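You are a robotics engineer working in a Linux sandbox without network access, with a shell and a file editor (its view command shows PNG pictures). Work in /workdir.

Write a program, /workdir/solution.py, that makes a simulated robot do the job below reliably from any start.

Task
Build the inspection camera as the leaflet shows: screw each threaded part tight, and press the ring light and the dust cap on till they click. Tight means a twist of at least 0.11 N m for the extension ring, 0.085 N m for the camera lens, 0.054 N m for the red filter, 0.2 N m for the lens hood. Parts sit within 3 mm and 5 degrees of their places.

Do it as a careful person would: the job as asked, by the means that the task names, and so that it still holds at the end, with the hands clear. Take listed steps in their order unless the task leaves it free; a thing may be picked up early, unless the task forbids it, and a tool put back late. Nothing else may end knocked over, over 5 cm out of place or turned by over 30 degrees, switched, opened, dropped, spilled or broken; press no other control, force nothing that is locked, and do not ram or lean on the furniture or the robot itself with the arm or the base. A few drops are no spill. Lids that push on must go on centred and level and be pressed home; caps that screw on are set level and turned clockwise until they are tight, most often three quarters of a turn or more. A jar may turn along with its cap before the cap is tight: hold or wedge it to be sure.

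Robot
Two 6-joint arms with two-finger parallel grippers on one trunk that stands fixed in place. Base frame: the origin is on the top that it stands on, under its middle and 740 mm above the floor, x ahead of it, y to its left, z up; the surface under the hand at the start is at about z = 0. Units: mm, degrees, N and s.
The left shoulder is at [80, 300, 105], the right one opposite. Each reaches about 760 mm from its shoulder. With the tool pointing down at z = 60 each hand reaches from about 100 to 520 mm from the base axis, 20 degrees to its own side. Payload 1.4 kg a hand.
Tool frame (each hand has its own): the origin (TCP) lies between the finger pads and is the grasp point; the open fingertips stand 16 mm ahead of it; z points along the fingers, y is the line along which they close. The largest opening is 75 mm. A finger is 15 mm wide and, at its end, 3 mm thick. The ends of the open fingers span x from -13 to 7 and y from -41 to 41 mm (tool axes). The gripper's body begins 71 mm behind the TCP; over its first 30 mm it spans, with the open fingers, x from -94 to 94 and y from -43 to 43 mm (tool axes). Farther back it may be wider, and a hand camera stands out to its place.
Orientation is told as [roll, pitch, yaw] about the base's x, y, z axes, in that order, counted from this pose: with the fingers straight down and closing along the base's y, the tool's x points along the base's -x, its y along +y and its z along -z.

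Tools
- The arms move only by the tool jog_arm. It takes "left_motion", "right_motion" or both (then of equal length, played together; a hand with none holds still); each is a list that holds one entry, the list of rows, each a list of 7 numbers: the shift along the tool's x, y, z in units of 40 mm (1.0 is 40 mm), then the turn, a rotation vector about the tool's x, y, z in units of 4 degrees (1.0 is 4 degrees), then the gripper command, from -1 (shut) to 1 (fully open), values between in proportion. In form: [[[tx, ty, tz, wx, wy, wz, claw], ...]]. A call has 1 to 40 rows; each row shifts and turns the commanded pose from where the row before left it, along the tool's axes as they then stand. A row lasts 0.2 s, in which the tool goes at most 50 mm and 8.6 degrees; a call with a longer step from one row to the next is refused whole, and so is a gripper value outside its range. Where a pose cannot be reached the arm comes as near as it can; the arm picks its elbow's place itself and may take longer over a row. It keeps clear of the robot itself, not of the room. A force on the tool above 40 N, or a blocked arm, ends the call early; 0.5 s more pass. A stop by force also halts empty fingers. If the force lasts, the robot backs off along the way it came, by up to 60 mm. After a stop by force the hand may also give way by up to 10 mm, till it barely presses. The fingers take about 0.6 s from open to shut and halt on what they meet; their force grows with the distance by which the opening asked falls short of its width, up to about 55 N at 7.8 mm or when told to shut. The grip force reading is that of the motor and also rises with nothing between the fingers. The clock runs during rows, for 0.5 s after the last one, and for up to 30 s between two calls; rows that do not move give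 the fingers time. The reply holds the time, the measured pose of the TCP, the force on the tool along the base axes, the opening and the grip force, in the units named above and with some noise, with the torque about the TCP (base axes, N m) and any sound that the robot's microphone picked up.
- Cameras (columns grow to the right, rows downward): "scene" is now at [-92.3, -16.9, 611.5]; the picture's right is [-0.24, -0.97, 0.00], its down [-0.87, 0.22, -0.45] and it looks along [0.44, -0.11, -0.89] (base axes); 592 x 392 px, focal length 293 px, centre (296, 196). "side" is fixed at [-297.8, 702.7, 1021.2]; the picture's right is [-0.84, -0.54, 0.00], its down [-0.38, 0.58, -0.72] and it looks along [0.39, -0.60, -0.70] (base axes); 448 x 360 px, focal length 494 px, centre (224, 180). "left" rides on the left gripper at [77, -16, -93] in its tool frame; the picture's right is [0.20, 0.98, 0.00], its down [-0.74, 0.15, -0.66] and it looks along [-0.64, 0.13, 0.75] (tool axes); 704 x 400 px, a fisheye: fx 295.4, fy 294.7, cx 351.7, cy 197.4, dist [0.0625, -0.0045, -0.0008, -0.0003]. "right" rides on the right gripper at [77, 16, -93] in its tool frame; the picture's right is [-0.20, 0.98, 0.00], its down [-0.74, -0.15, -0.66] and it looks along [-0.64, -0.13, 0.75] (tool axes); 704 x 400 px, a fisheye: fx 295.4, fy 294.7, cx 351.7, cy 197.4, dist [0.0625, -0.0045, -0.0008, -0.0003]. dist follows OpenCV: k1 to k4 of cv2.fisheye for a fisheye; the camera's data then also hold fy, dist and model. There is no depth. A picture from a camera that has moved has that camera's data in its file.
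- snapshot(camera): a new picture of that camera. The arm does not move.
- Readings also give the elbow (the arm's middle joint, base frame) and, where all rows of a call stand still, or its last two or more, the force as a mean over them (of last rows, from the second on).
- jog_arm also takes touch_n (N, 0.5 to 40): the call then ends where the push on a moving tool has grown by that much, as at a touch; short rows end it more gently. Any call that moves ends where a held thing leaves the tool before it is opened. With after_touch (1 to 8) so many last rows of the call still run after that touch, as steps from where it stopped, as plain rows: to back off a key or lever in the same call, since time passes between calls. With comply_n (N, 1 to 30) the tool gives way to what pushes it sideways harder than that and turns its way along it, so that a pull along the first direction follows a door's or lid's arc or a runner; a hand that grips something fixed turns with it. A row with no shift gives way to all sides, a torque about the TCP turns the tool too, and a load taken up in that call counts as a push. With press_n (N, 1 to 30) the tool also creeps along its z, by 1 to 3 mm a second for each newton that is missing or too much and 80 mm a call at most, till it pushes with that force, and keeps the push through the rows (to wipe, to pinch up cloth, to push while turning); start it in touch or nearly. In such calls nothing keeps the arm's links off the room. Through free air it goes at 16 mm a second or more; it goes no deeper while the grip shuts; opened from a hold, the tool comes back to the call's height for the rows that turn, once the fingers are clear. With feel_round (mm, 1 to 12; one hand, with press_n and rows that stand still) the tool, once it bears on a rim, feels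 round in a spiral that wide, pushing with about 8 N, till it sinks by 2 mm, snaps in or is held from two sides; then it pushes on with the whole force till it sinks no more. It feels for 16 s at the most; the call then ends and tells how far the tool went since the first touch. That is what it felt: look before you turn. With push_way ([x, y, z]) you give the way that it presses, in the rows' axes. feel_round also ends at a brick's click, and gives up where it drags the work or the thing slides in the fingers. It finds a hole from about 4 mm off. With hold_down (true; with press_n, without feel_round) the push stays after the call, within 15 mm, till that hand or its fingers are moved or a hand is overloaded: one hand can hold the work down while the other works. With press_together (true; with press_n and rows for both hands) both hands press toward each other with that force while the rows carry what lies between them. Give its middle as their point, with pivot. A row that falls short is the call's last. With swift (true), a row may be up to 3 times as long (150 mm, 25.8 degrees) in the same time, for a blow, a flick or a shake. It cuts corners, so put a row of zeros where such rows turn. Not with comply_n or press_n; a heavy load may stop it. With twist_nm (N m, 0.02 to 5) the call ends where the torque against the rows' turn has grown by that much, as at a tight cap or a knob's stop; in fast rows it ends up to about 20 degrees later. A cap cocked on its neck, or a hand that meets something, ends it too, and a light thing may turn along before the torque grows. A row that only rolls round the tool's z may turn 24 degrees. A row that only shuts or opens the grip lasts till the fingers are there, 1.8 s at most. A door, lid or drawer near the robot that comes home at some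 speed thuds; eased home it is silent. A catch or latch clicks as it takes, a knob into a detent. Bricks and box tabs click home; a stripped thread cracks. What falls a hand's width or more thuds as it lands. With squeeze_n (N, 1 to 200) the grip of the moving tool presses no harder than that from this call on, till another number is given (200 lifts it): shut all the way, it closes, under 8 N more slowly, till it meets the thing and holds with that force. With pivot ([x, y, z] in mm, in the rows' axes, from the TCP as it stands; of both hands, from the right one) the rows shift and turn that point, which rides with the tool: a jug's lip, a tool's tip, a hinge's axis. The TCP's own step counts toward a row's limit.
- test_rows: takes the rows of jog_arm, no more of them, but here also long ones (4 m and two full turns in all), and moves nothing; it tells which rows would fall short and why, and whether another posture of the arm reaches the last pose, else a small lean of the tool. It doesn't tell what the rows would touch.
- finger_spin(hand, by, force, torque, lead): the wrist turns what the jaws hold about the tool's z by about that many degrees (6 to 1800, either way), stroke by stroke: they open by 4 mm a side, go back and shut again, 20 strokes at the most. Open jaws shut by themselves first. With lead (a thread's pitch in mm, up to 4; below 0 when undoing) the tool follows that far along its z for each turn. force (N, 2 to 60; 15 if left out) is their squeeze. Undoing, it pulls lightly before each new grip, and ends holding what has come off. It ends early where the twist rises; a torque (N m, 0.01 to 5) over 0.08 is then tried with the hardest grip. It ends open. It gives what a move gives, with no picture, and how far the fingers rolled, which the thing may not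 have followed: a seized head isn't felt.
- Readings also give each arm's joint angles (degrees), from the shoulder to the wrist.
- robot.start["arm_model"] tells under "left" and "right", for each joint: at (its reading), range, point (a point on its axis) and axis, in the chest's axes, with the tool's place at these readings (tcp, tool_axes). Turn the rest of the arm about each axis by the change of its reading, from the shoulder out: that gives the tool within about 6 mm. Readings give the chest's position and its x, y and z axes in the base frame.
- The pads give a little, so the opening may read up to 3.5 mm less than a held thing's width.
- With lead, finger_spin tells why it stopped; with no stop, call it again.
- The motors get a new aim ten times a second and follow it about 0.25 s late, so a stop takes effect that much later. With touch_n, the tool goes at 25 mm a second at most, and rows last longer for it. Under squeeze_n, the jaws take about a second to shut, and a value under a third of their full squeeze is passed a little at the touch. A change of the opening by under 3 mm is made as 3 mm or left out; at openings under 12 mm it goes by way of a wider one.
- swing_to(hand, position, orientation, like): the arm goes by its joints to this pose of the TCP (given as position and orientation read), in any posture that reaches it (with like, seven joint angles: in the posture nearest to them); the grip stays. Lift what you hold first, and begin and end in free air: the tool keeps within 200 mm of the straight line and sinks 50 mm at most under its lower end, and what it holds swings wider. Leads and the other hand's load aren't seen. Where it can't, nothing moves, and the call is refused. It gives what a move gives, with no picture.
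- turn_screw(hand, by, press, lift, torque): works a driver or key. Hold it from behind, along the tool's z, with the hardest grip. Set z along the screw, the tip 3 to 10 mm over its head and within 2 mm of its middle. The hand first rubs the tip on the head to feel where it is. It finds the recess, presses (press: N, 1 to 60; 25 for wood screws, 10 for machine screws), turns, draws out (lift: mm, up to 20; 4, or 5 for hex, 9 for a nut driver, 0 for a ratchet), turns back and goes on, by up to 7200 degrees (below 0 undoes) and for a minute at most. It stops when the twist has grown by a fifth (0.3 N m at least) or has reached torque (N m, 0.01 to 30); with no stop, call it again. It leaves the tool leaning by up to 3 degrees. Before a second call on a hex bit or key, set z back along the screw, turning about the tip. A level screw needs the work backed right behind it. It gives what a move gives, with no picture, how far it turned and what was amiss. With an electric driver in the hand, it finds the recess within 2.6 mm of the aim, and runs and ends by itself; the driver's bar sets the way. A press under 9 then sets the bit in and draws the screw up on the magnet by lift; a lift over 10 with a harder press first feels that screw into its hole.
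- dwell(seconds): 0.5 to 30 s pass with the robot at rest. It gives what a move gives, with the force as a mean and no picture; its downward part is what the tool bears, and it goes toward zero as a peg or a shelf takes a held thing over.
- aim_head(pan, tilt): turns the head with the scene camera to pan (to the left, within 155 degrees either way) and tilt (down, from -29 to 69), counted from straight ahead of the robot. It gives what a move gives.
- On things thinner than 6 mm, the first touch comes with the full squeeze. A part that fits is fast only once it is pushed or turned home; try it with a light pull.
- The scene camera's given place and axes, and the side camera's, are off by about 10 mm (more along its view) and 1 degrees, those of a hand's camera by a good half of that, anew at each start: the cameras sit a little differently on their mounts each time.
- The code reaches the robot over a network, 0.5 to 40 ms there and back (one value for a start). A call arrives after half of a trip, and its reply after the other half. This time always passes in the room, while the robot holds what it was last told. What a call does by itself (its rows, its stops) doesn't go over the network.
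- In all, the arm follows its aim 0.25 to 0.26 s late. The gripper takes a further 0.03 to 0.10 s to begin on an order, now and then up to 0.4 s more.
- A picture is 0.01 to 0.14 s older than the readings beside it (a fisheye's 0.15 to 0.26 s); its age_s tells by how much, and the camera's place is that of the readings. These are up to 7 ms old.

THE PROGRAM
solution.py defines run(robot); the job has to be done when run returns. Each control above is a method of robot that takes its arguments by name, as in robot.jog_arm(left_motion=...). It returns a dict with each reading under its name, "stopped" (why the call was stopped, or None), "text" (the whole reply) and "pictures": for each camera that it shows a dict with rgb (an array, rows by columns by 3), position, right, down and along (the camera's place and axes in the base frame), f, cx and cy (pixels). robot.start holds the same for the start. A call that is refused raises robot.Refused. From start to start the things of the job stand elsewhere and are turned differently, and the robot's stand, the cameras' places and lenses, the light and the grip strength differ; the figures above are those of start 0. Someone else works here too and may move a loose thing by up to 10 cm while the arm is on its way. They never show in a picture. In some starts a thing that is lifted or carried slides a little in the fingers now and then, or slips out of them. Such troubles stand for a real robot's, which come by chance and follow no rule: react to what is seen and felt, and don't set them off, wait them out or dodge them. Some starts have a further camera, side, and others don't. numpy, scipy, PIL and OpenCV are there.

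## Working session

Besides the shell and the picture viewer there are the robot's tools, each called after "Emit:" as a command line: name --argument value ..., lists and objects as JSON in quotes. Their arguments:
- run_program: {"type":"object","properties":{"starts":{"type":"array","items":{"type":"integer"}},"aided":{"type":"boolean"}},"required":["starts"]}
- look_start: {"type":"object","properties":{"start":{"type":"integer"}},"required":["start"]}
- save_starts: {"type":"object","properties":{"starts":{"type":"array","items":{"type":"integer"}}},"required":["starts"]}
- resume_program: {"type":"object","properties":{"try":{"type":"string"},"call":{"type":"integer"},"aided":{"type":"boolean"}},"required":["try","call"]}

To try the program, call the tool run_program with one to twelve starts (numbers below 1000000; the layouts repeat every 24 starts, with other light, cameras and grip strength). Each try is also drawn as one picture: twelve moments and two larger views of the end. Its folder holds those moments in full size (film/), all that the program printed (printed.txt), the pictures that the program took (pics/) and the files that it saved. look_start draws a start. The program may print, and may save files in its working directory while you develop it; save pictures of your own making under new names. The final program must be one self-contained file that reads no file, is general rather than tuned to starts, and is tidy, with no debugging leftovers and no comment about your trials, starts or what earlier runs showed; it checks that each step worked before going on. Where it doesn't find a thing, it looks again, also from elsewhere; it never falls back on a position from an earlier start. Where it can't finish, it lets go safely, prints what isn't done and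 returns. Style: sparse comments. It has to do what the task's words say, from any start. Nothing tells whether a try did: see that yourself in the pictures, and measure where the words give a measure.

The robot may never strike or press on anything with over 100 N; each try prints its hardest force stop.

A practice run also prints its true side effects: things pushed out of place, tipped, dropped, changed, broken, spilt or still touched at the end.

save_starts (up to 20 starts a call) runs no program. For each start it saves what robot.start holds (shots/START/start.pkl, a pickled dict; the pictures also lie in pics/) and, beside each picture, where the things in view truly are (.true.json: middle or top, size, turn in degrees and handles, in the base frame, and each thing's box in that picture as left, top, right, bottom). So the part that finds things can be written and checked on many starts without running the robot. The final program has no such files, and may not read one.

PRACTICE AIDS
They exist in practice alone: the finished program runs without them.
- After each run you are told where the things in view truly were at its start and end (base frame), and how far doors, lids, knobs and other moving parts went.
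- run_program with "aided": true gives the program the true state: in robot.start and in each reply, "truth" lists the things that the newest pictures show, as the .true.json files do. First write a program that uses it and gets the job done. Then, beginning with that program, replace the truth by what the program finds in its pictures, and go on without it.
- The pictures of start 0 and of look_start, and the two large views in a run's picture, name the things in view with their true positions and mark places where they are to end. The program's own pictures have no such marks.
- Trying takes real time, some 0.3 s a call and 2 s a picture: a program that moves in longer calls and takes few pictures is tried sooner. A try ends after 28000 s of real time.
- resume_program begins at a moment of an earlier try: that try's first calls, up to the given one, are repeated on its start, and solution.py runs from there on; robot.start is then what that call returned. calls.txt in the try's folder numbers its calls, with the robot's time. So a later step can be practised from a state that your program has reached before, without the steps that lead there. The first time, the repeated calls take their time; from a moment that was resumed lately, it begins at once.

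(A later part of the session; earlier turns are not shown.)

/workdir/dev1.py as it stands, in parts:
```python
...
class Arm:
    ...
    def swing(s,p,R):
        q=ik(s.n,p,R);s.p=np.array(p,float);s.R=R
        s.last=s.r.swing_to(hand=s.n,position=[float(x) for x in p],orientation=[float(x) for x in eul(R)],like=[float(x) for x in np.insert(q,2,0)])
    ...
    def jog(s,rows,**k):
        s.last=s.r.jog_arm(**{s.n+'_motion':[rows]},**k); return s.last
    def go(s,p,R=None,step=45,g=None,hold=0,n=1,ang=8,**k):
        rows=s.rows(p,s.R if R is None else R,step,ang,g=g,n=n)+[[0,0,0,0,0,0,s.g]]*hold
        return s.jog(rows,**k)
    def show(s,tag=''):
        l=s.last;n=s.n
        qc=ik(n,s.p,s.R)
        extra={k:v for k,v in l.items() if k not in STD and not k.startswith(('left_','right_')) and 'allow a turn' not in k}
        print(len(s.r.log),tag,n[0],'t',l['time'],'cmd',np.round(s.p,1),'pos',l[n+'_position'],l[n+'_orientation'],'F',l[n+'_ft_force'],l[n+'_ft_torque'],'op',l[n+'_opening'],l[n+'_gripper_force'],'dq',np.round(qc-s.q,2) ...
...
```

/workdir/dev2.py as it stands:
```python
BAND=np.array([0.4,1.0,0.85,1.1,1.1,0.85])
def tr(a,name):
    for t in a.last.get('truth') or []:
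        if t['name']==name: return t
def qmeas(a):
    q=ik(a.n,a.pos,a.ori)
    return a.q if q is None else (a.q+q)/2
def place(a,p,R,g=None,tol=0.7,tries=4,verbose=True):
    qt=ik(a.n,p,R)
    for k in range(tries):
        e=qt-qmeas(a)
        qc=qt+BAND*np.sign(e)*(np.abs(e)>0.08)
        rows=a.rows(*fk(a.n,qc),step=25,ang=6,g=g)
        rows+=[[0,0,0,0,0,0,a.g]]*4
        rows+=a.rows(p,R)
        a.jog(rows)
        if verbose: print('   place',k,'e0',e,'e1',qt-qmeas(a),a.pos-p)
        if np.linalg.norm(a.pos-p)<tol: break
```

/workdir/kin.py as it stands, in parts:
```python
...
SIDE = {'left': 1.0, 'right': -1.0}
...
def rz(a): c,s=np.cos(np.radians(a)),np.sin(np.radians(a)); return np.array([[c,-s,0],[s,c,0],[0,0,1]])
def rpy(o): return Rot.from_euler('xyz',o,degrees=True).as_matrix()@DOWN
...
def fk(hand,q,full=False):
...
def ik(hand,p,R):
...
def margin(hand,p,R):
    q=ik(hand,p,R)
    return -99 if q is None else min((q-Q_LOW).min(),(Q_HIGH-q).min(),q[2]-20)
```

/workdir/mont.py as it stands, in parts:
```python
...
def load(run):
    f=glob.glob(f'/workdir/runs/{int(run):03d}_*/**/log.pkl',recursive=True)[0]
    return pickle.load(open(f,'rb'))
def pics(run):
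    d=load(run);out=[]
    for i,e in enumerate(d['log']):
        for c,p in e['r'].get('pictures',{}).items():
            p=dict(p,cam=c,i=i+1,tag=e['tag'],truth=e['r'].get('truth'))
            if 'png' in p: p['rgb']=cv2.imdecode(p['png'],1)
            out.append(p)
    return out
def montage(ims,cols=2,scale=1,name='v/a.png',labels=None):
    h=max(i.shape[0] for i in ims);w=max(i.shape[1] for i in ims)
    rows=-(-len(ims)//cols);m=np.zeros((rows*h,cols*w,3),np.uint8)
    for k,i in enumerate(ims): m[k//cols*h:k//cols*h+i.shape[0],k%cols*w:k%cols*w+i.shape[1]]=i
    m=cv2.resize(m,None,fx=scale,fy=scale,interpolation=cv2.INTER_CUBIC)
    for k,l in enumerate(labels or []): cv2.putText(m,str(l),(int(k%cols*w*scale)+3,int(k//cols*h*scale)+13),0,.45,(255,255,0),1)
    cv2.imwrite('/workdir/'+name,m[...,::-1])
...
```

```bash
cd /workdir && grep -E "shut|show|^\{|up " runs/005_start1/printed.txt | sed "s/'size': [^]]*\], //; s/ t [0-9.]* cmd[^]]*\]//; s/{'name': //" | cut -c1-170 | awk '/^[0-9]/{printf "\n%s",$0;next}{printf "  %s",$0}' | sed "s/'[a-z ]*', 'centre'://g; s/'foot_top_z[^}]*}//g" | cut -c1-260; python3 -c "
from mont import *
P=pics(5);print(len(P))
sel=[k for k in range(len(P)) if k%5>=3]
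montage([P[k]['rgb'][::-1,::-1][100:400,200:500] for k in sel],4,1.3,labels=sel)"
```

```text
10 shut l pos [172.0, 74.9, 22.2] [-0.4, 0.1, -63.5] F [0.7, -0.5, 0.3] [0.02, 0.04, 0.03] op 29.9 16.0 dq [ 0.03  0.11 -0.11 -0.    0.4   0.1 ]     [182.0, 79.0, 8.0], 'yaw': -137.0, 'tilt': 0, 
11 up l pos [174.5, 69.8, 63.4] [-0.4, -0.7, -63.6] F [-0.2, -0.1, -1.1] [-0.02, -0.01, 0.02] op 29.9 16.5 dq [-0.07 -0.86 -0.88  2.44  0.4   0.2 ]     [185.0, 73.0, 49.0], 'yaw': -137.0, 'tilt': 1, 
13 show l pos [249.2, 20.0, 150.9] [-0.8, -0.7, -21.2] F [-1.0, 2.3, -2.5] [-0.04, 0.01, -0.04] op 29.8 16.5 dq [-0.1   1.   -1.22  1.13  0.3   1.1 ]     [261.0, 25.0, 134.0], 'yaw': -94.0, 'tilt': 2,    [178.0, 89.0, 8.0], 'yaw': -136.0, 'tilt': 0, 
37 shut r pos [375.4, -33.7, 33.0] [0.3, 0.3, 40.1] F [-0.1, 0.8, 0.0] [0.02, 0.0, 0.02] op 31.3 17.1 dq [-0.1  -0.14 -0.04 -0.12  0.3  -0.  ]     [381.0, -39.0, 19.0], 'yaw': 9.0, 'tilt': 2, 
38 up r pos [380.2, -29.3, 76.6] [0.3, -1.6, 40.2] F [-1.0, -0.4, -2.2] [0.03, -0.02, -0.03] op 31.3 17.0 dq [-0.1   0.66 -2.6   3.54  0.3   0.1 ]     [387.0, -34.0, 63.0], 'yaw': 9.0, 'tilt': 3, 
40 show r pos [250.5, -16.2, 148.9] [0.5, -0.4, 21.2] F [1.1, 2.5, 0.5] [0.0, 0.02, 0.04] op 31.3 17.6 dq [-0.3  -0.3   0.28  0.63  0.2   0.9 ]     [258.0, -24.0, 136.0], 'yaw': -9.0, 'tilt': 0,    [376.0, -47.0, 19.0], 'yaw': 7.0, 'tilt': 0, 
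63 shut l pos [259.2, 250.3, 21.0] [0.1, 0.2, -14.1] F [-0.7, 1.0, -0.5] [-0.01, 0.02, -0.05] op 31.5 11.1 dq [-0.06 -0.05  0.09 -0.23 -0.1   0.  ]     [261.0, 255.0, 6.0], 'yaw': -70.0, 'tilt': 0, 
64 up l pos [266.4, 248.5, 61.8] [0.1, -0.4, -14.1] F [0.1, -0.1, -1.2] [0.02, -0.02, 0.03] op 31.5 11.0 dq [-0.06 -1.57 -0.56  2.52 -0.1   0.  ]     [269.0, 253.0, 47.0], 'yaw': -70.0, 'tilt': 1, 
66 show l pos [248.0, 19.3, 151.8] [-0.8, -0.8, -21.2] F [-2.1, 1.2, -1.5] [-0.04, 0.0, -0.03] op 31.6 10.8 dq [-0.3   1.2  -1.12  1.13  0.3   0.9 ]     [253.0, 26.0, 136.0], 'yaw': -77.0, 'tilt': 3,    [257.0, 256.0, 6.0], 'yaw': -70.0, 'tilt': 0, 
89 shut l pos [255.0, 96.0, 49.6] [-0.1, 0.1, -46.1] F [-0.8, 0.9, 0.1] [-0.02, 0.04, 0.01] op 53.4 14.8 dq [-0.05 -0.   -0.07 -0.02  0.1  -0.  ]     [263.0, 100.0, 29.0], 'yaw': -52.0, 'tilt': 0, 
90 up l pos [259.5, 91.2, 85.5] [-0.1, 0.0, -46.2] F [-0.1, -0.2, -2.8] [-0.05, -0.05, -0.02] op 53.0 11.7 dq [-0.05 -1.62 -1.34  2.96  0.1  -0.  ]     [268.0, 95.0, 63.0], 'yaw': -53.0, 'tilt': 2, 
92 show l pos [250.0, 20.4, 149.8] [-0.7, -0.7, -20.8] F [-2.0, 3.8, -2.7] [-0.01, 0.02, 0.01] op 53.0 11.6 dq [ 0.1   1.   -1.32  1.33  0.3   0.9 ]     [262.0, 27.0, 127.0], 'yaw': -28.0, 'tilt': 3,    [260.0, 105.0, 29.0], 'yaw': -53.0, 'tilt': 0, 
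115 shut l pos [387.7, 104.6, 27.1] [0.0, 0.0, -30.8] F [0.0, 0.6, -0.3] [-0.03, -0.04, 0.01] op 20.9 15.0 dq [-0.07  0.05  0.13 -0.18  0.    0.  ]     [390.0, 109.0, 10.0], 'yaw': -40.0, 'tilt': 0, 
116 up l pos [392.2, 101.7, 65.1] [0.0, -0.4, -30.8] F [-1.2, 0.5, -1.8] [0.03, -0.08, 0.0] op 20.9 14.5 dq [-0.07 -1.08 -0.74  2.23  0.    0.  ]     [395.0, 106.0, 47.0], 'yaw': -40.0, 'tilt': 0, 
118 show l pos [253.0, 13.0, 151.3] [-1.1, -1.2, -21.3] F [0.5, -0.9, 0.4] [-0.05, -0.03, -0.03] op 20.9 14.9 dq [-0.3  -0.3   0.98  1.03  0.4   1.1 ]     [260.0, 19.0, 133.0], 'yaw': -31.0, 'tilt': 3,    [392.0, 111.0, 10.0], 'yaw': -40.0, 'tilt': 0, 
141 shut r pos [366.6, -150.0, 20.9] [0.0, 0.3, 26.1] F [0.3, 0.0, 0.8] [-0.04, -0.03, -0.02] op 47.4 17.7 dq [-0.03  0.   -0.07 -0.23  0.   -0.  ]     [370.0, -154.0, 6.0], 'yaw': 36.0, 'tilt': 0, 
142 up r pos [369.0, -148.8, 56.8] [0.0, 0.5, 26.1] F [0.3, 0.2, -0.4] [0.04, -0.02, 0.04] op 47.4 17.4 dq [-0.13 -1.28 -1.46  2.24  0.    0.1 ]     [373.0, -153.0, 41.0], 'yaw': 36.0, 'tilt': 0, 
144 show r pos [250.3, -16.2, 140.9] [0.0, 0.5, 21.3] F [-0.5, 0.1, -0.3] [0.04, -0.02, 0.01] op 47.4 17.3 dq [-0.3  -1.   -0.72  1.33  0.3   1.  ]     [256.0, -24.0, 125.0], 'yaw': 31.0, 'tilt': 2,    [368.0, -157.0, 6.0], 'yaw': 35.0, 'tilt': 0, 
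167 shut r pos [255.3, -166.7, 24.2] [-0.2, 0.1, 34.3] F [-0.1, 0.1, -0.2] [0.01, 0.01, -0.03] op 0.0 0.1 dq [-0.24 -0.05  0.09 -0.24 -0.2  -0.1 ]     [284.0, -81.0, 11.0], 'yaw': -141.0, 'tilt': 0, 
168 up r pos [260.3, -164.2, 64.1] [-0.2, -0.5, 34.3] F [-0.1, -0.3, -1.5] [0.03, -0.03, 0.0] op 0.0 0.0 dq [-0.14 -1.04 -1.06  2.71 -0.2   0.  ]     [284.0, -81.0, 11.0], 'yaw': -141.0, 'tilt': 0, 
170 show r pos [250.5, -19.7, 152.2] [0.6, -1.2, 20.9] F [-1.0, -1.6, -0.8] [0.03, -0.03, 0.02] op 0.0 0.0 dq [-0.1   1.1  -0.82  1.03 -0.1   0.8 ]     [284.0, -81.0, 11.0], 'yaw': -141.0, 'tilt': 0,    [284.0, -81.0, 11.0], 'yaw': -141.0, 'tilt': 0, 
193 shut l pos [250.6, 7.9, 40.7] [-0.2, 0.2, -109.0] F [-0.6, 1.2, 0.7] [0.04, -0.11, -0.01] op 56.8 15.5 dq [-0.1   0.29 -0.26 -0.34  0.   -0.1 ]     [255.0, 5.0, 24.0], 'yaw': -109.0, 'tilt': 0, 
194 up l pos [254.5, 0.5, 75.4] [0.2, -0.2, -109.0] F [-0.5, 1.8, -4.6] [0.01, -0.02, -0.03] op 56.3 12.1 dq [ 0.   -1.36 -1.33  2.99  0.    0.  ]     [260.0, -2.0, 56.0], 'yaw': -107.0, 'tilt': 4, 
196 show l pos [252.5, 18.5, 134.4] [0.6, 1.0, -20.9] F [-0.1, 0.9, -4.0] [0.01, 0.06, -0.01] op 56.1 11.8 dq [ 0.1  -1.4  -1.82  2.03  0.    1.  ]     [271.0, 26.0, 114.0], 'yaw': -19.0, 'tilt': 4,    [255.0, 11.0, 24.0], 'yaw': -106.0, 'tilt': 0, 
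33
```

View /workdir/v/a.png

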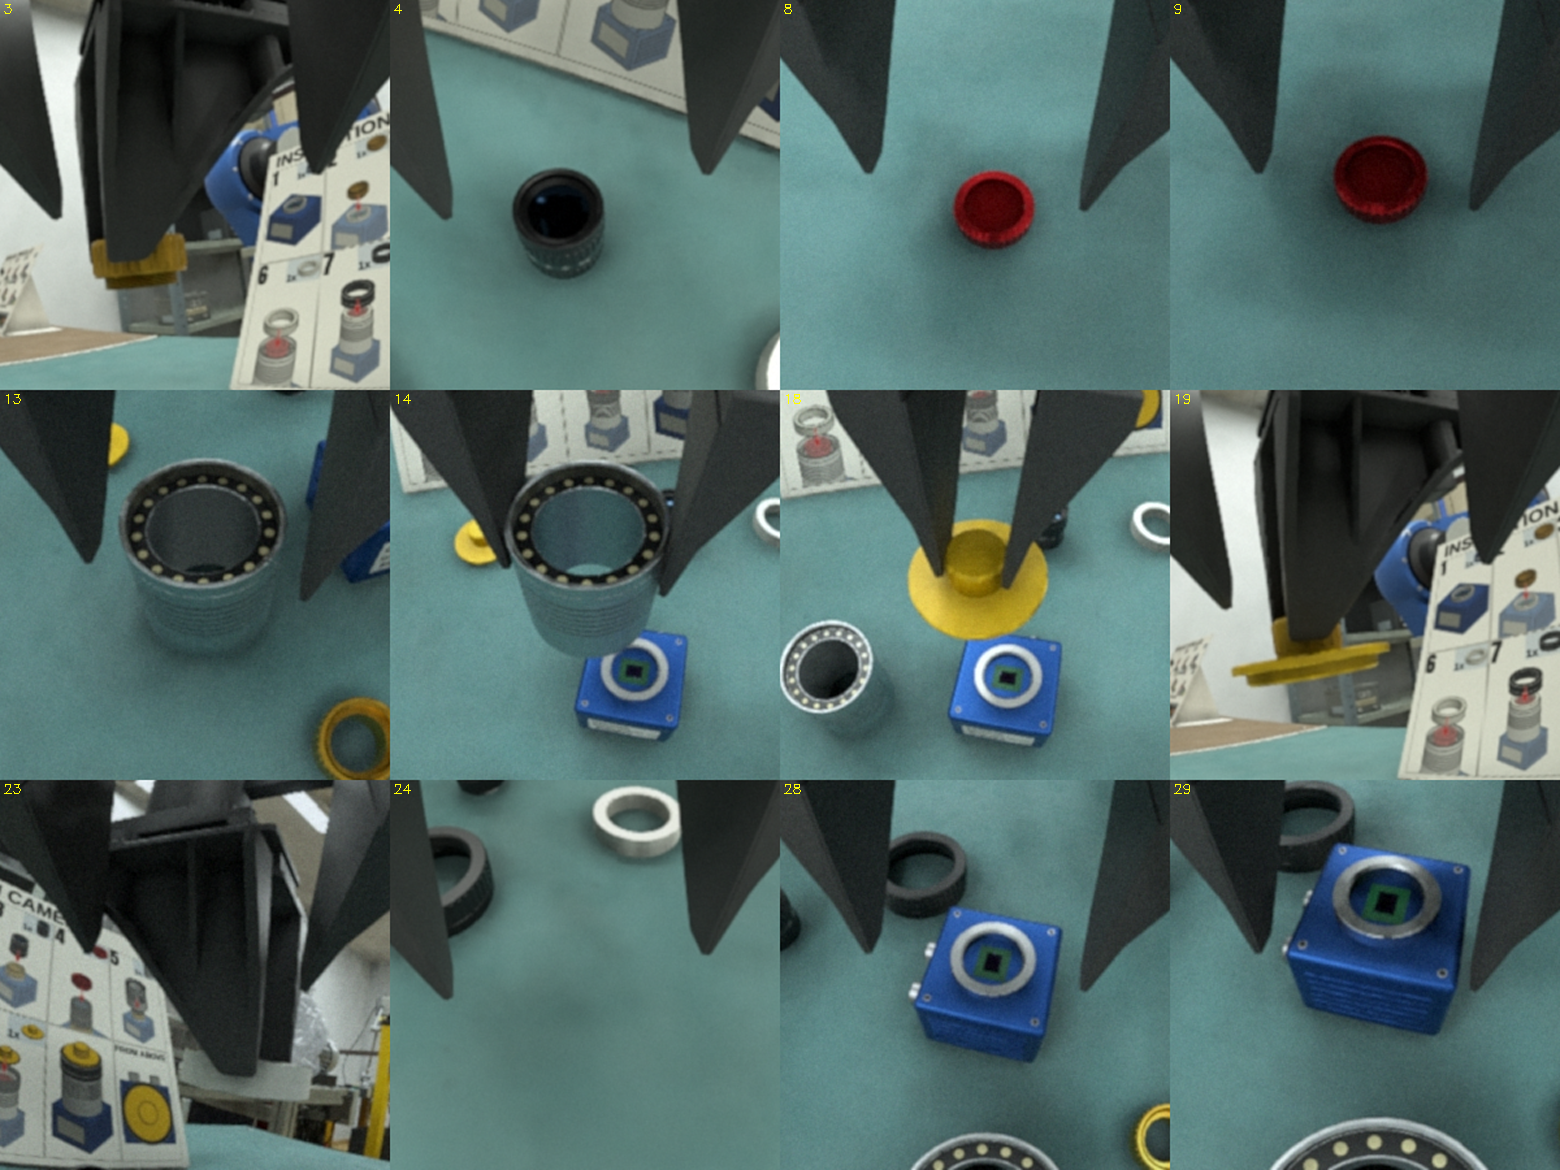

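```bash
cd /workdir && python3 -c "
from mont import *
P=pics(5);print([(k,p['cam'],p['tag']) for k,p in enumerate(P)])
sel=[3,7,11,15,19,23]
f=lambda im:(255*(im/255.)**.7).astype(np.uint8)
montage([f(P[k]['rgb'][::-1,::-1][230:400,230:440]) for k in sel],3,2.8,labels=sel)"
```

```text
[(0, 'left', 'extension ring'), (1, 'left', 'extension ring'), (2, 'left', 'extension ring'), (3, 'right', 'extension ring'), (4, 'right', 'camera lens'), (5, 'right', 'camera lens'), (6, 'right', 'camera lens'), (7, 'left', 'camera lens'), (8, 'left', 'red filter'), (9, 'left', 'red filter'), (10, 'left', 'red filter'), (11, 'right', 'red filter'), (12, 'left', 'ring light'), (13, 'left', 'ring light'), (14, 'left', 'ring light'), (15, 'right', 'ring light'), (16, 'left', 'dust cap'), (17, 'left', 'dust cap'), (18, 'left', 'dust cap'), (19, 'right', 'dust cap'), (20, 'right', 'diffuser ring'), (21, 'right', 'diffuser ring'), (22, 'right', 'diffuser ring'), (23, 'left', 'diffuser ring'), (24, 'right', 'lens hood'), (25, 'right', 'lens hood'), (26, 'right', 'lens hood'), (27, 'left', 'lens hood'), (28, 'left', 'camera body'), (29, 'left', 'camera body'), (30, 'left', 'camera body'), (31, 'right', 'camera body'), (32, 'right', 'camera body')]
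```

View /workdir/v/a.png

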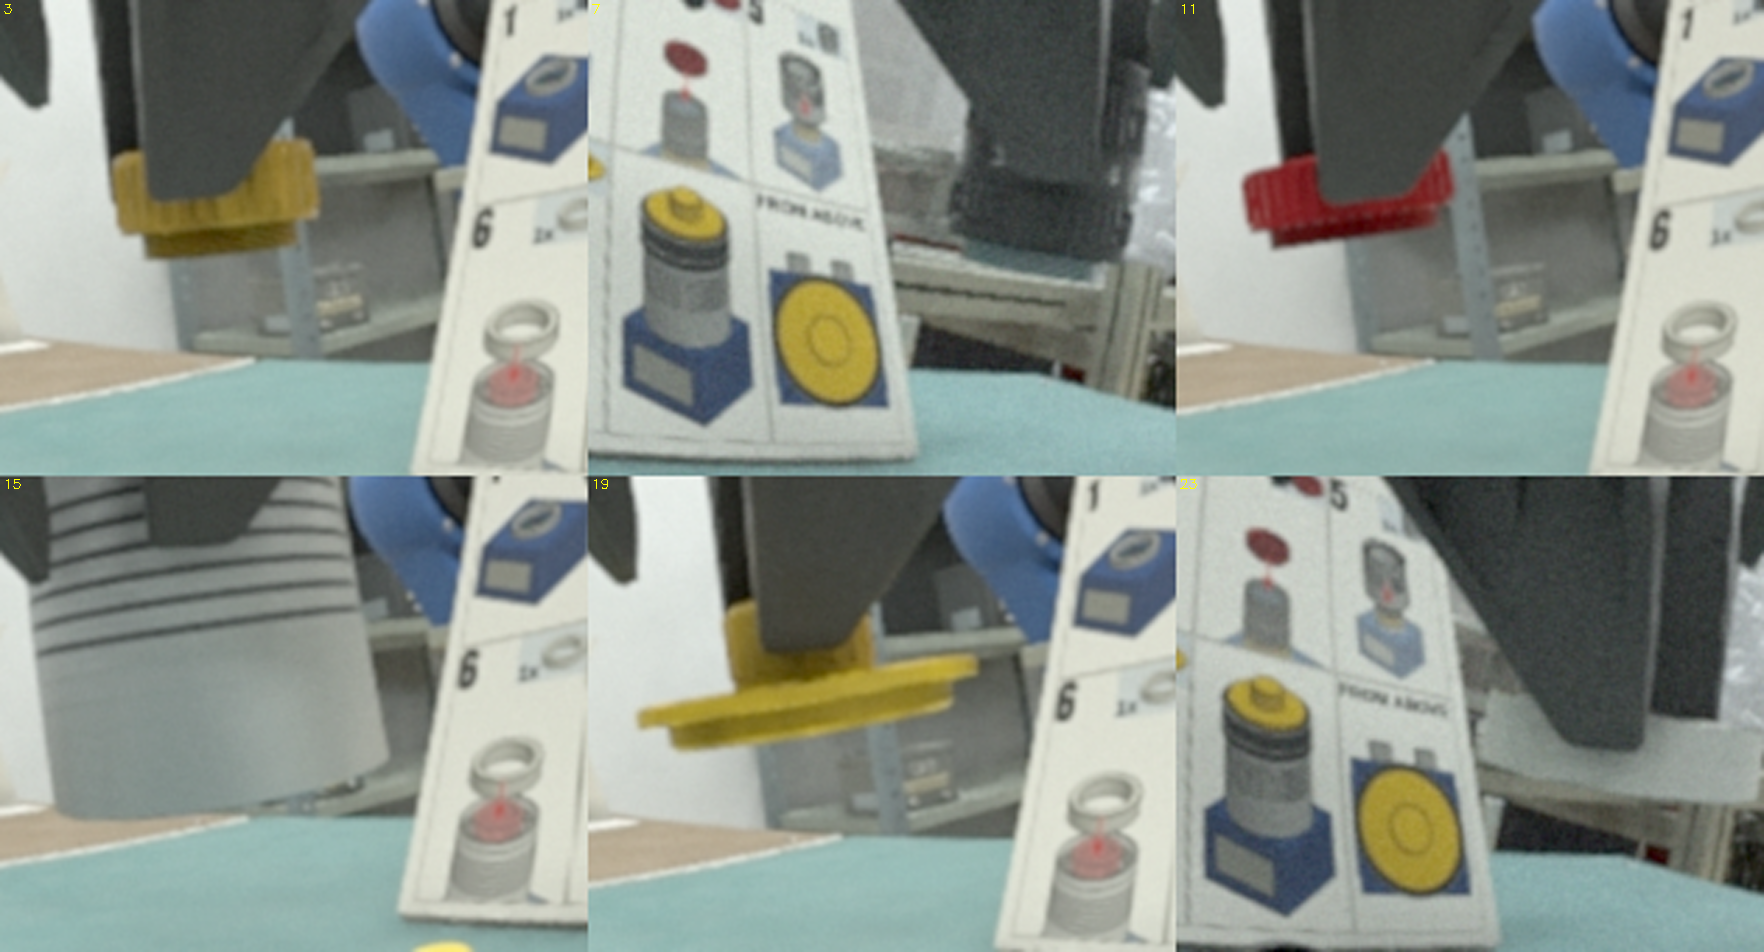

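```bash
cd /workdir && cat >> kin.py <<'E'
def jac(hand,q):
    p,R,P,A=fk(hand,q,True)
    return np.vstack([np.cross(A,p-P).T/1000,A.T])
E
cat > an1.py <<'E'
from kin import *;from mont import *
np.set_printoptions(precision=3,suppress=True,linewidth=200)
for h in SIDE:
  X=[];Y=[]
  for run in sys.argv[1:]:
    for e in load(run)['log']:
        r=e['r']
        if h+'_position' not in r or e['call']!='jog_arm' or h+'_motion' not in e['args'] or 'out of reach' in r['text']: continue
        q=np.array(r[h+'_joint angles'])[[0,1,3,4,5,6]]
        dq=ik(h,*e['cmd'][h])-q
        if abs(dq).max()>15: continue
        X.append(dq);Y.append(-jac(h,q).T@np.r_[r[h+'_ft_force'],r[h+'_ft_torque']])
  X=np.array(X);Y=np.array(Y)
  if len(X)<5: continue
  for j in range(6):
    k=np.polyfit(np.radians(X[:,j]),Y[:,j],1);print(h,j,len(X),k,np.std(Y[:,j]-np.polyval(k,np.radians(X[:,j]))),np.std(Y[:,j]))
E
python3 an1.py 4 5
```

```text
left 0 123 [ 6.754 -0.017] 0.15175895616319698 0.1539088158455426
left 1 123 [ 4.119 -0.05 ] 0.3032387219825541 0.3073755167270346
left 2 123 [28.586 -0.056] 0.27807603453138985 0.44076306522878944
left 3 123 [ 1.859 -0.095] 0.27953839087094956 0.282245634108245
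left 4 123 [0.819 0.005] 0.0905368061624188 0.09094390231215696
left 5 123 [1.911 0.002] 0.036027178564563875 0.04019255003359868
right 0 50 [ 3.388 -0.   ] 0.18786597534862082 0.18930744429406207
right 1 50 [-4.15  -0.003] 0.2748239641209363 0.27992096788332566
right 2 50 [15.72   0.033] 0.34554991681904157 0.4116902402774905
right 3 50 [ 2.983 -0.02 ] 0.2630397030263603 0.27809792149718904
right 4 50 [-1.395  0.004] 0.09376561725365325 0.09455502504494721
right 5 50 [0.335 0.   ] 0.03397066116222092 0.03403420338460346
```

```bash
cd /workdir && cat > dev3.py <<'E'
KP=np.array([80,80,80,10,10,10.])
def axis(t):
    c=np.array(t['centre']);a=np.radians(t['yaw']+90)
    return c-4.5*np.array([np.cos(a),np.sin(a),0]) if t['name']=='camera body' else c
def brief(a,*names):
    print('      ',' | '.join('%s %s yaw %s tilt %s z %s'%(n[:9],t['centre'],t['yaw'],t['tilt'],t['foot_top_z'])+str({k:v for k,v in t.items() if k not in('name','centre','yaw','tilt','foot_top_z','size','box')} or '') for n in names for t in [tr(a,n)] if t))
def qpush(a,q,f): return np.degrees(jac(a.n,q).T@np.r_[0,0,-f,0,0,0]/KP)
def still(a,n): return [[0,0,0,0,0,0,a.g]]*n
E
cat > e3.py <<'E'
def main(robot):
    L=Arm(robot,'left');R=Arm(robot,'right')
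    T={t['name']:t for t in robot.start['truth']}
    a=L;name='extension ring';h=22
    c=np.array(T[name]['centre'])-[9,4,0]
    Rr=rpy([0,0,-63])
    a.swing([c[0],c[1],80],Rr)
    place(a,np.array([c[0],c[1],50]),Rr,tries=1)
    place(a,np.array([c[0],c[1],h]),Rr);a.show(name)
    robot.snapshot(camera=a.n)
    a.go(a.p,g=-1,hold=5,squeeze_n=25);a.show('shut');brief(a,name)
    a.go(a.p+[0,0,80])
    b=axis(T['camera body'])
    Rr=rpy([0,0,-20])
    p=np.array([b[0]-6,b[1]-6,80])
    for k in range(3):
        place(a,p,Rr,tries=2);a.show('over');brief(a,name,'camera body')
        p=a.pos+np.r_[b[:2],48+8+3]-axis(tr(a,name))
    robot.snapshot(camera=a.n)
    for k in range(4):
        p=p-[0,0,2]
        place(a,p,Rr,tries=1,verbose=False);a.show('down');brief(a,name,'camera body')
    q=qmeas(a)
    for f in(5,10,20,30,10):
        a.go(*fk(a.n,q+qpush(a,q,f)),hold=5);a.show(f'press {f}');brief(a,name,'camera body')
    robot.snapshot(camera=a.n)
    p=a.pos
    for k in range(1,7):
        rows=[]
        for j in range(4):
            q=ik(a.n,p,rz(-20*(k-1)-5*(j+1))@Rr)
            rows+=a.rows(*fk(a.n,q+qpush(a,q,10)))
        a.jog(rows+still(a,3));a.show('turn');brief(a,name,'camera body')
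    robot.snapshot(camera=a.n)
    for k in range(3):
        a.last=robot.finger_spin(hand=a.n,by=360,force=15,torque=0.15,lead=1.0);a.show('spin');brief(a,name,'camera body')
    print(a.last['text'])
    robot.snapshot(camera=a.n)
E
cat kin.py dev1.py dev2.py dev3.py e3.py > solution.py
```

```text
(no output)
```

Emit:
run_program --starts '[1]' --aided true

```text
start 1: the program ran to its end; ended at 114 s after 37 calls; force stops 0; side effects: none; picture: runs/006_start1/film.png
truly, at the start (base frame, mm): camera body middle [252.0, 6.0, 24.0], turned -109.0 degrees; diffuser ring middle [368.0, -150.0, 6.0], turned 34.0 degrees; extension ring middle [173.0, 75.0, 8.0], turned -133.0 degrees; camera lens middle [377.0, -34.0, 19.0], turned 10.0 degrees; red filter middle [260.0, 250.0, 6.0], turned -70.0 degrees; ring light middle [256.0, 96.0, 29.0], turned -53.0 degrees; lens hood middle [256.0, -167.0, 11.0], turned -143.0 degrees; dust cap middle [388.0, 105.0, 10.0], turned -41.0 degrees; leaflet middle [564.0, -11.0, 133.0], turned -88.0 degrees
truly, at the end (base frame, mm): camera body middle [235.0, 6.0, 24.0], turned -103.0 degrees; diffuser ring middle [368.0, -150.0, 6.0], turned 34.0 degrees; extension ring middle [230.0, 7.0, 54.0], turned 145.0 degrees; camera lens middle [377.0, -34.0, 19.0], turned 10.0 degrees; red filter middle [260.0, 250.0, 6.0], turned -70.0 degrees; ring light middle [256.0, 96.0, 29.0], turned -53.0 degrees; lens hood middle [256.0, -167.0, 11.0], turned -143.0 degrees; dust cap middle [388.0, 105.0, 10.0], turned -41.0 degrees; leaflet middle [564.0, -11.0, 133.0], turned -88.0 degrees
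 [ 0.79  1.21  2.44 -1.09 -2.95 -0.91]  
       extension [248.0, 8.0, 54.0] yaw 169.0 tilt 0 z [46.0, 62.0] | camera bo [253.0, 7.0, 24.0] yaw -109.0 tilt 0 z [0.0, 48.0]
32 turn l t 54.3 cmd [225.8   6.   43.4] pos [244.6, -0.5, 62.5] [0.8, 0.8, -137.4] F [1.6, -0.3, 9.6] [-0.24, -0.14, 0.11] op 29.9 22.8 dq [ 0.85  1.02  2.65  0.11 -3.42 -1.85]  
       extension [248.0, 8.0, 54.0] yaw 150.0 tilt 0 z [46.0, 62.0] | camera bo [253.0, 7.0, 24.0] yaw -109.0 tilt 0 z [0.0, 48.0]
34 spin l t 109.9 cmd [225.8   6.   43.4] pos [249.7, 0.7, 65.0] [2.4, 1.3, 17.6] F [0.1, -1.1, 1.2] [0.04, -0.01, -0.01] op 0.0 14.6 dq [  15.75   -2.78    8.65   -5.29   -2.12 -141.85] the grip shut on nothing {'fingers rolled': 4.0, 'strokes': 1}
       extension [230.0, 7.0, 54.0] yaw 145.0 tilt 0 z [46.0, 62.0] | camera bo [235.0, 6.0, 24.0] yaw -103.0 tilt 0 z [0.0, 48.0]
35 spin l t 111.9 cmd [225.8   6.   43.4] pos [249.6, 0.8, 64.9] [2.4, 1.3, 17.6] F [-0.2, -1.0, 0.9] [0.0, -0.03, -0.01] op 0.0 14.5 dq [  15.75   -2.78    8.65   -5.19   -2.12 -141.85] the jaws are shut, and hold nothing {'fingers rolled': 0.0, 'strokes': 0}
       extension [230.0, 7.0, 54.0] yaw 145.0 tilt 0 z [46.0, 62.0] | camera bo [235.0, 6.0, 24.0] yaw -103.0 tilt 0 z [0.0, 48.0]
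36 spin l t 113.9 cmd [225.8   6.   43.4] pos [249.5, 0.9, 64.8] [2.4, 1.3, 17.6] F [2.2, -0.8, 0.6] [0.04, -0.01, -0.01] op 0.0 14.3 dq [  15.75   -2.78    8.55   -5.19   -2.12 -141.85] the jaws are shut, and hold nothing {'fingers rolled': 0.0, 'strokes': 0}
       extension [230.0, 7.0, 54.0] yaw 145.0 tilt 0 z [46.0, 62.0] | camera bo [235.0, 6.0, 24.0] yaw -103.0 tilt 0 z [0.0, 48.0]
time: 113.9
left_position: [249.5, 0.9, 64.8]
left_orientation: [2.4, 1.3, 17.6]
left_ft_force: [2.2, -0.8, 0.6]
left_mean force: [0.38, -0.48, 0.51]
left_ft_torque: [0.04, -0.01, -0.01]
left_opening: 0.0
left_gripper_force: 14.3
left_joint angles: [50.8, 24.7, 0.0, 88.4, 69.6, 89.7, 68.4]
left_elbow: [142.1, 199.1, 345.2]
right_position: [400.9, -293.0, 122.3]
right_orientation: [0.9, 0.2, -0.4]
right_ft_force: [0.4, -0.8, 0.3]
right_mean force: [-0.09, -0.06, 0.09]
right_ft_torque: [0.01, 0.0, -0.01]
right_opening: 75.0
right_gripper_force: 0.0
right_joint angles: [0.6, 25.7, 0.0, 73.7, 80.9, 89.1, 1.0]
right_elbow: [194.0, -298.0, 342.9]
chest position: [0.1, 0.0, 105.1]
chest axes: [[1.0, 0.0, 0.0], [0.0, 1.0, 0.0], [0.0, 0.0, 1.0]]
head pan, tilt: [-1.1, 57.4]
fingers rolled: 0.0
strokes: 0
stopped: the jaws are shut, and hold nothing
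```

```bash
cd /workdir && grep -v "place" runs/006*/printed.txt | sed "s/ t [0-9.]* cmd[^]]*\]//; s/\.0\b//g" | head -44
```

```text
6 extension ring l pos [163.4, 71.6, 22.1] [-0.1, 0.1, -63] F [-0.1, 0.7, 0.7] [-0.02, 0.01, -0.02] op 75 0.1 dq [-0.01  0.04 -0.03 -0.11  0.1  -0.01]  
8 shut l pos [163.8, 71.6, 22.2] [-0.1, 0.1, -62.9] F [0, 0.2, -0.1] [0.01, 0, 0.01] op 29.9 23.8 dq [ 0.09  0.04 -0.03 -0.11  0.1  -0.01]  
       extension [174, 76, 8] yaw -134 tilt 0 z [0, 16]
11 over l pos [240.8, 2.4, 79.1] [0, 0.2, -20.2] F [-1.4, 0.4, -1.2] [-0.03, -0.03, 0.03] op 29.9 23.4 dq [-0.03  0.1  -0.31  0.11  0.1   0.17]  
       extension [253, 8, 64] yaw -92 tilt 2 z [56, 73] | camera bo [252, 6, 24] yaw -109 tilt 0 z [0, 48]
13 over l pos [235.1, 3.4, 71.4] [0.5, 0.7, -20.2] F [0.7, -1.1, -0.3] [0.02, 0.03, -0.01] op 29.9 23.2 dq [ 0.1  -0.55  0.01 -0.37  0.    0.3 ]  
       extension [248, 11, 56] yaw -92 tilt 2 z [47, 65] | camera bo [252, 6, 24] yaw -109 tilt 0 z [0, 48]
15 over l pos [235.3, 1.3, 72.1] [0.2, 0.4, -20.3] F [0.3, -0.4, -1.2] [-0.03, 0, -0.05] op 29.9 23.1 dq [ 0.15 -0.27 -0.15  0.02  0.    0.45]  
       extension [249, 8, 57] yaw -92 tilt 2 z [48, 66] | camera bo [252, 6, 24] yaw -109 tilt 0 z [0, 48]
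17 down l pos [234.9, 1, 70.3] [0.1, 0.2, -20.2] F [0.8, -0.4, -1.3] [-0.06, 0.07, -0.05] op 29.9 23.2 dq [ 0.08 -0.38  0.07  0.1   0.1   0.38]  
       extension [248, 8, 55] yaw -91 tilt 1 z [47, 64] | camera bo [253, 7, 25] yaw -108 tilt 1 z [0, 49]
18 down l pos [235, 0.7, 70.2] [0, 0.1, -20.2] F [0.5, -1.7, 0.8] [-0.09, 0.01, -0.02] op 29.9 23.6 dq [ 0.08 -0.32  0.45 -0.23  0.1   0.38]  
       extension [248, 8, 55] yaw -92 tilt 1 z [47, 64] | camera bo [253, 7, 25] yaw -108 tilt 1 z [0, 49]
19 down l pos [235.1, 0.5, 70.1] [-0.1, 0, -20.2] F [1.1, -0.6, 2.9] [-0.13, 0.1, -0.02] op 29.9 23.9 dq [ 0.08 -0.15  0.71 -0.56  0.1   0.38]  
       extension [248, 8, 55] yaw -92 tilt 1 z [47, 64] | camera bo [253, 7, 25] yaw -108 tilt 1 z [0, 49]
20 down l pos [234.8, -0.1, 69.8] [-0.1, 0, -20.3] F [2, -2.3, 3.5] [-0.12, 0.12, -0.03] op 29.9 23.5 dq [-0.02 -0.09  0.98 -0.79  0.    0.28]  
       extension [248, 8, 55] yaw -91 tilt 1 z [47, 64] | camera bo [253, 7, 25] yaw -108 tilt 1 z [0, 49]
21 press 5 l pos [235.1, 0.2, 69.3] [0, 0, -20.3] F [1.3, 1, 3.1] [-0.12, 0, 0.01] op 29.9 23.4 dq [ 0.07  1.18  0.75 -0.99  0.69  0.07]  
       extension [248, 8, 55] yaw -92 tilt 1 z [47, 64] | camera bo [253, 7, 25] yaw -108 tilt 1 z [0, 49]
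22 press 10 l pos [235.5, 0.6, 68.7] [0.1, 0, -20.3] F [1.2, 0.7, 8.3] [-0.22, 0.04, -0.01] op 29.9 23.3 dq [ 0.07  2.25  1.42 -1.91  1.32  0.07]  
       extension [248, 8, 55] yaw -92 tilt 1 z [47, 64] | camera bo [253, 7, 25] yaw -108 tilt 1 z [0, 49]
23 press 20 l pos [236, 1.9, 66.4] [0.5, 0.1, -20.2] F [0.3, 0.7, 16] [-0.16, 0.02, 0.03] op 29.9 24.6 dq [ 0.17  4.39  2.75 -3.85  2.48  0.07]  
       extension [248, 9, 54] yaw -92 tilt 0 z [46, 63] | camera bo [253, 7, 24] yaw -108 tilt 0 z [0, 48]
24 press 30 l pos [234.8, 3.3, 61.5] [0.9, 0.5, -20.3] F [0.4, -0.5, 25.1] [-0.38, 0.03, 0] op 29.9 24.3 dq [ 0.07  6.43  3.39 -5.29  3.95  0.06]  
       extension [248, 9, 54] yaw -93 tilt 0 z [46, 63] | camera bo [253, 7, 24] yaw -108 tilt 0 z [0, 48]
25 press 10 l pos [235.4, 1.6, 64.8] [0.5, 0.1, -20.3] F [0.2, 0.3, 8.1] [-0.22, 0.07, 0] op 29.9 23.9 dq [ 0.07  2.05  0.82 -1.41  1.12  0.07]  
       extension [248, 9, 55] yaw -93 tilt 0 z [46, 63] | camera bo [253, 7, 24] yaw -108 tilt 0 z [0, 48]
27 turn l pos [236.8, 3.2, 63.9] [0, -0.5, -38.4] F [-1.4, 1.9, 7.9] [-0.2, -0.03, 0.08] op 29.9 23.4 dq [ 0.38  3.03  0.34 -1.46  0.55 -1.22]  
       extension [248, 9, 54] yaw -111 tilt 0 z [46, 62] | camera bo [253, 7, 24] yaw -108 tilt 0 z [0, 48]
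28 turn l pos [238.6, 3.9, 63.3] [0, -0.7, -58.4] F [-0.5, 2.2, 7] [-0.13, -0.02, 0.02] op 29.9 23.7 dq [ 0.7   3.05  0.17 -1.23 -0.12 -0.9 ]  
       extension [248, 9, 54] yaw -131 tilt 0 z [46, 62] | camera bo [253, 7, 24] yaw -109 tilt 0 z [0, 48]
29 turn l pos [240.5, 3.6, 63] [0.2, -0.3, -78.4] F [0.5, 2, 7.5] [-0.13, -0.01, 0.1] op 29.9 23.6 dq [ 0.93  2.39  1.11 -1.67 -0.89 -0.67]  
       extension [249, 8, 54] yaw -151 tilt 0 z [46, 62] | camera bo [253, 7, 24] yaw -109 tilt 0 z [0, 48]
30 turn l pos [242.2, 2.5, 62.7] [0.4, 0.5, -98.1] F [2.6, -1.7, 10.7] [-0.14, 0.06, 0.07] op 29.9 23.3 dq [ 0.85  1.41  2.34 -2.04 -2.09 -1.05]  
       extension [249, 8, 54] yaw -171 tilt 0 z [46, 62] | camera bo [253, 7, 24] yaw -109 tilt 0 z [0, 48]
31 turn l pos [243.5, 1, 62.3] [0.7, 0.7, -118.2] F [1.3, -1.7, 9.9] [-0.18, -0.07, 0.04] op 29.9 23.3 dq [ 0.79  1.21  2.44 -1.09 -2.95 -0.91]  
       extension [248, 8, 54] yaw 169 tilt 0 z [46, 62] | camera bo [253, 7, 24] yaw -109 tilt 0 z [0, 48]
32 turn l pos [244.6, -0.5, 62.5] [0.8, 0.8, -137.4] F [1.6, -0.3, 9.6] [-0.24, -0.14, 0.11] op 29.9 22.8 dq [ 0.85  1.02  2.65  0.11 -3.42 -1.85]  
       extension [248, 8, 54] yaw 150 tilt 0 z [46, 62] | camera bo [253, 7, 24] yaw -109 tilt 0 z [0, 48]
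34 spin l pos [249.7, 0.7, 65] [2.4, 1.3, 17.6] F [0.1, -1.1, 1.2] [0.04, -0.01, -0.01] op 0 14.6 dq [  15.75   -2.78    8.65   -5.29   -2.12 -141.85] the grip shut on nothing {'fingers rolled': 4, 'strokes': 1}
       extension [230, 7, 54] yaw 145 tilt 0 z [46, 62] | camera bo [235, 6, 24] yaw -103 tilt 0 z [0, 48]
35 spin l pos [249.6, 0.8, 64.9] [2.4, 1.3, 17.6] F [-0.2, -1, 0.9] [0, -0.03, -0.01] op 0 14.5 dq [  15.75   -2.78    8.65   -5.19   -2.12 -141.85] the jaws are shut, and hold nothing {'fingers rolled': 0, 'strokes': 0}
       extension [230, 7, 54] yaw 145 tilt 0 z [46, 62] | camera bo [235, 6, 24] yaw -103 tilt 0 z [0, 48]
36 spin l pos [249.5, 0.9, 64.8] [2.4, 1.3, 17.6] F [2.2, -0.8, 0.6] [0.04, -0.01, -0.01] op 0 14.3 dq [  15.75   -2.78    8.55   -5.19   -2.12 -141.85] the jaws are shut, and hold nothing {'fingers rolled': 0, 'strokes': 0}
```

```bash
cd /workdir && python3 -c "
from mont import *
P=pics(5)
f=lambda im:(255*(im/255.)**.75).astype(np.uint8)
def c(k,x,y,h=85): 
    im=np.pad(P[k]['rgb'][::-1,::-1],((100,100),(100,100),(0,0)));return f(im[y+100-h:y+100+h,x+100-h:x+100+h])
montage([c(29,360,225),c(1,350,235),c(5,340,215),c(9,360,235),c(13,355,225),c(17,355,225),c(21,340,235),c(30,350,225),c(28,300,175)],3,3.1)"
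```

```text
(no output)
```

View /workdir/v/a.png

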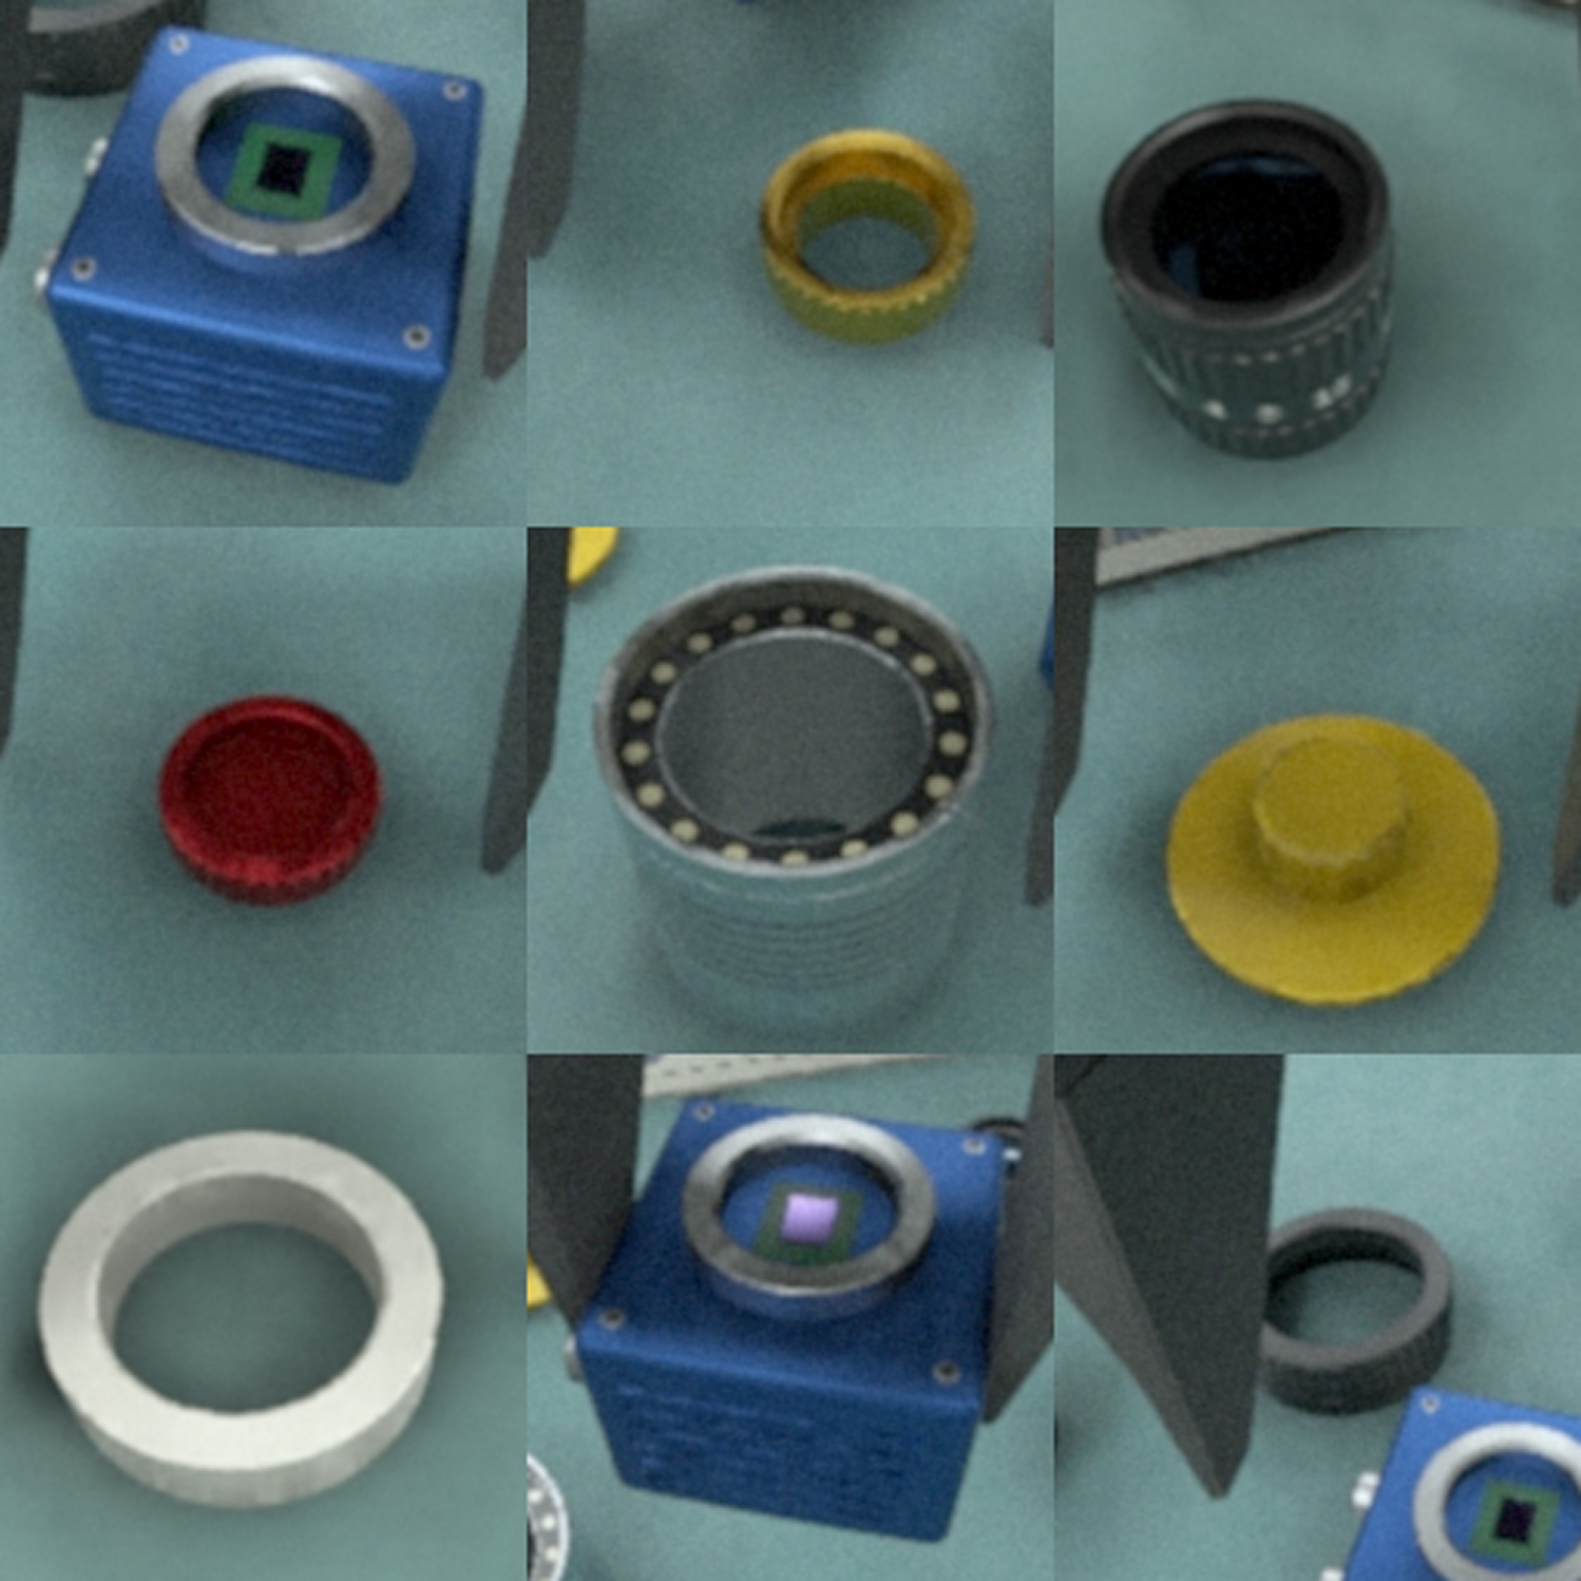

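```bash
cd /workdir && df -h . | tail -1 && python3 -c "
from mont import *
P=pics(5);f=[k for k in sorted(glob.glob('runs/005*/pics/*.png')) if '/000_' not in k];print(len(f),len(P),all((cv2.imread(k)[...,::-1]==p['rgb']).all() for k,p in zip(f,P)))"
cat > e4.py <<'E'
def main(robot):
    L=Arm(robot,'left');R=Arm(robot,'right')
    rng=np.random.default_rng(int(robot.start['left_position'][0]*10))
    for a,b in((L,R),(R,L)):
        s=SIDE[a.n]
        b.swing([250,-400*s,140],rpy([0,0,-25*s]))
        if a is L:
            a.swing([250,400*s,140],rpy([0,0,25*s]))
            robot.aim_head(pan=0,tilt=62);robot.tag='scene'
            r=robot.snapshot(camera='scene')
        else: a.swing([250,400*s,140],rpy([0,0,25*s]))
        robot.tag='fingers'
        for g in(-0.2,1):
            a.go(a.p,g=g,hold=3);robot.snapshot(camera=a.n)
        for t in r['truth']:
            if t['name']=='leaflet': continue
            c=axis(t);robot.tag=t['name']
            az=np.degrees(np.arctan2(c[1]-300*s,c[0]-60))
            for k in range(7 if t['name']=='camera body' else 2):
                for _ in range(50):
                    p=np.r_[c[:2]+rng.normal(0,10,2),rng.uniform(92,135) if k else 92]
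                    Rr=rpy([rng.normal(0,2),rng.normal(0,2),az+rng.uniform(-1,1)*(105 if c[0]<340 else 30)])
                    if margin(a.n,p,Rr)>3 and np.hypot(*p[:2])>130 and p[0]<395: break
                else: continue
                try: a.swing(p+[0,0,5],Rr)
                except robot.Refused: continue
                a.go(p,hold=4)
                robot.snapshot(camera=a.n)
                if k==0:
                    a.go([c[0],c[1],2*c[2]+28],hold=4,step=25)
                    robot.snapshot(camera=a.n)
                    a.go(p+[0,0,5])
E
cat kin.py dev1.py dev2.py dev3.py e4.py > solution.py
```

```text
/dev/vda        252G  1.6G   80G   2% /
33 33 True
```

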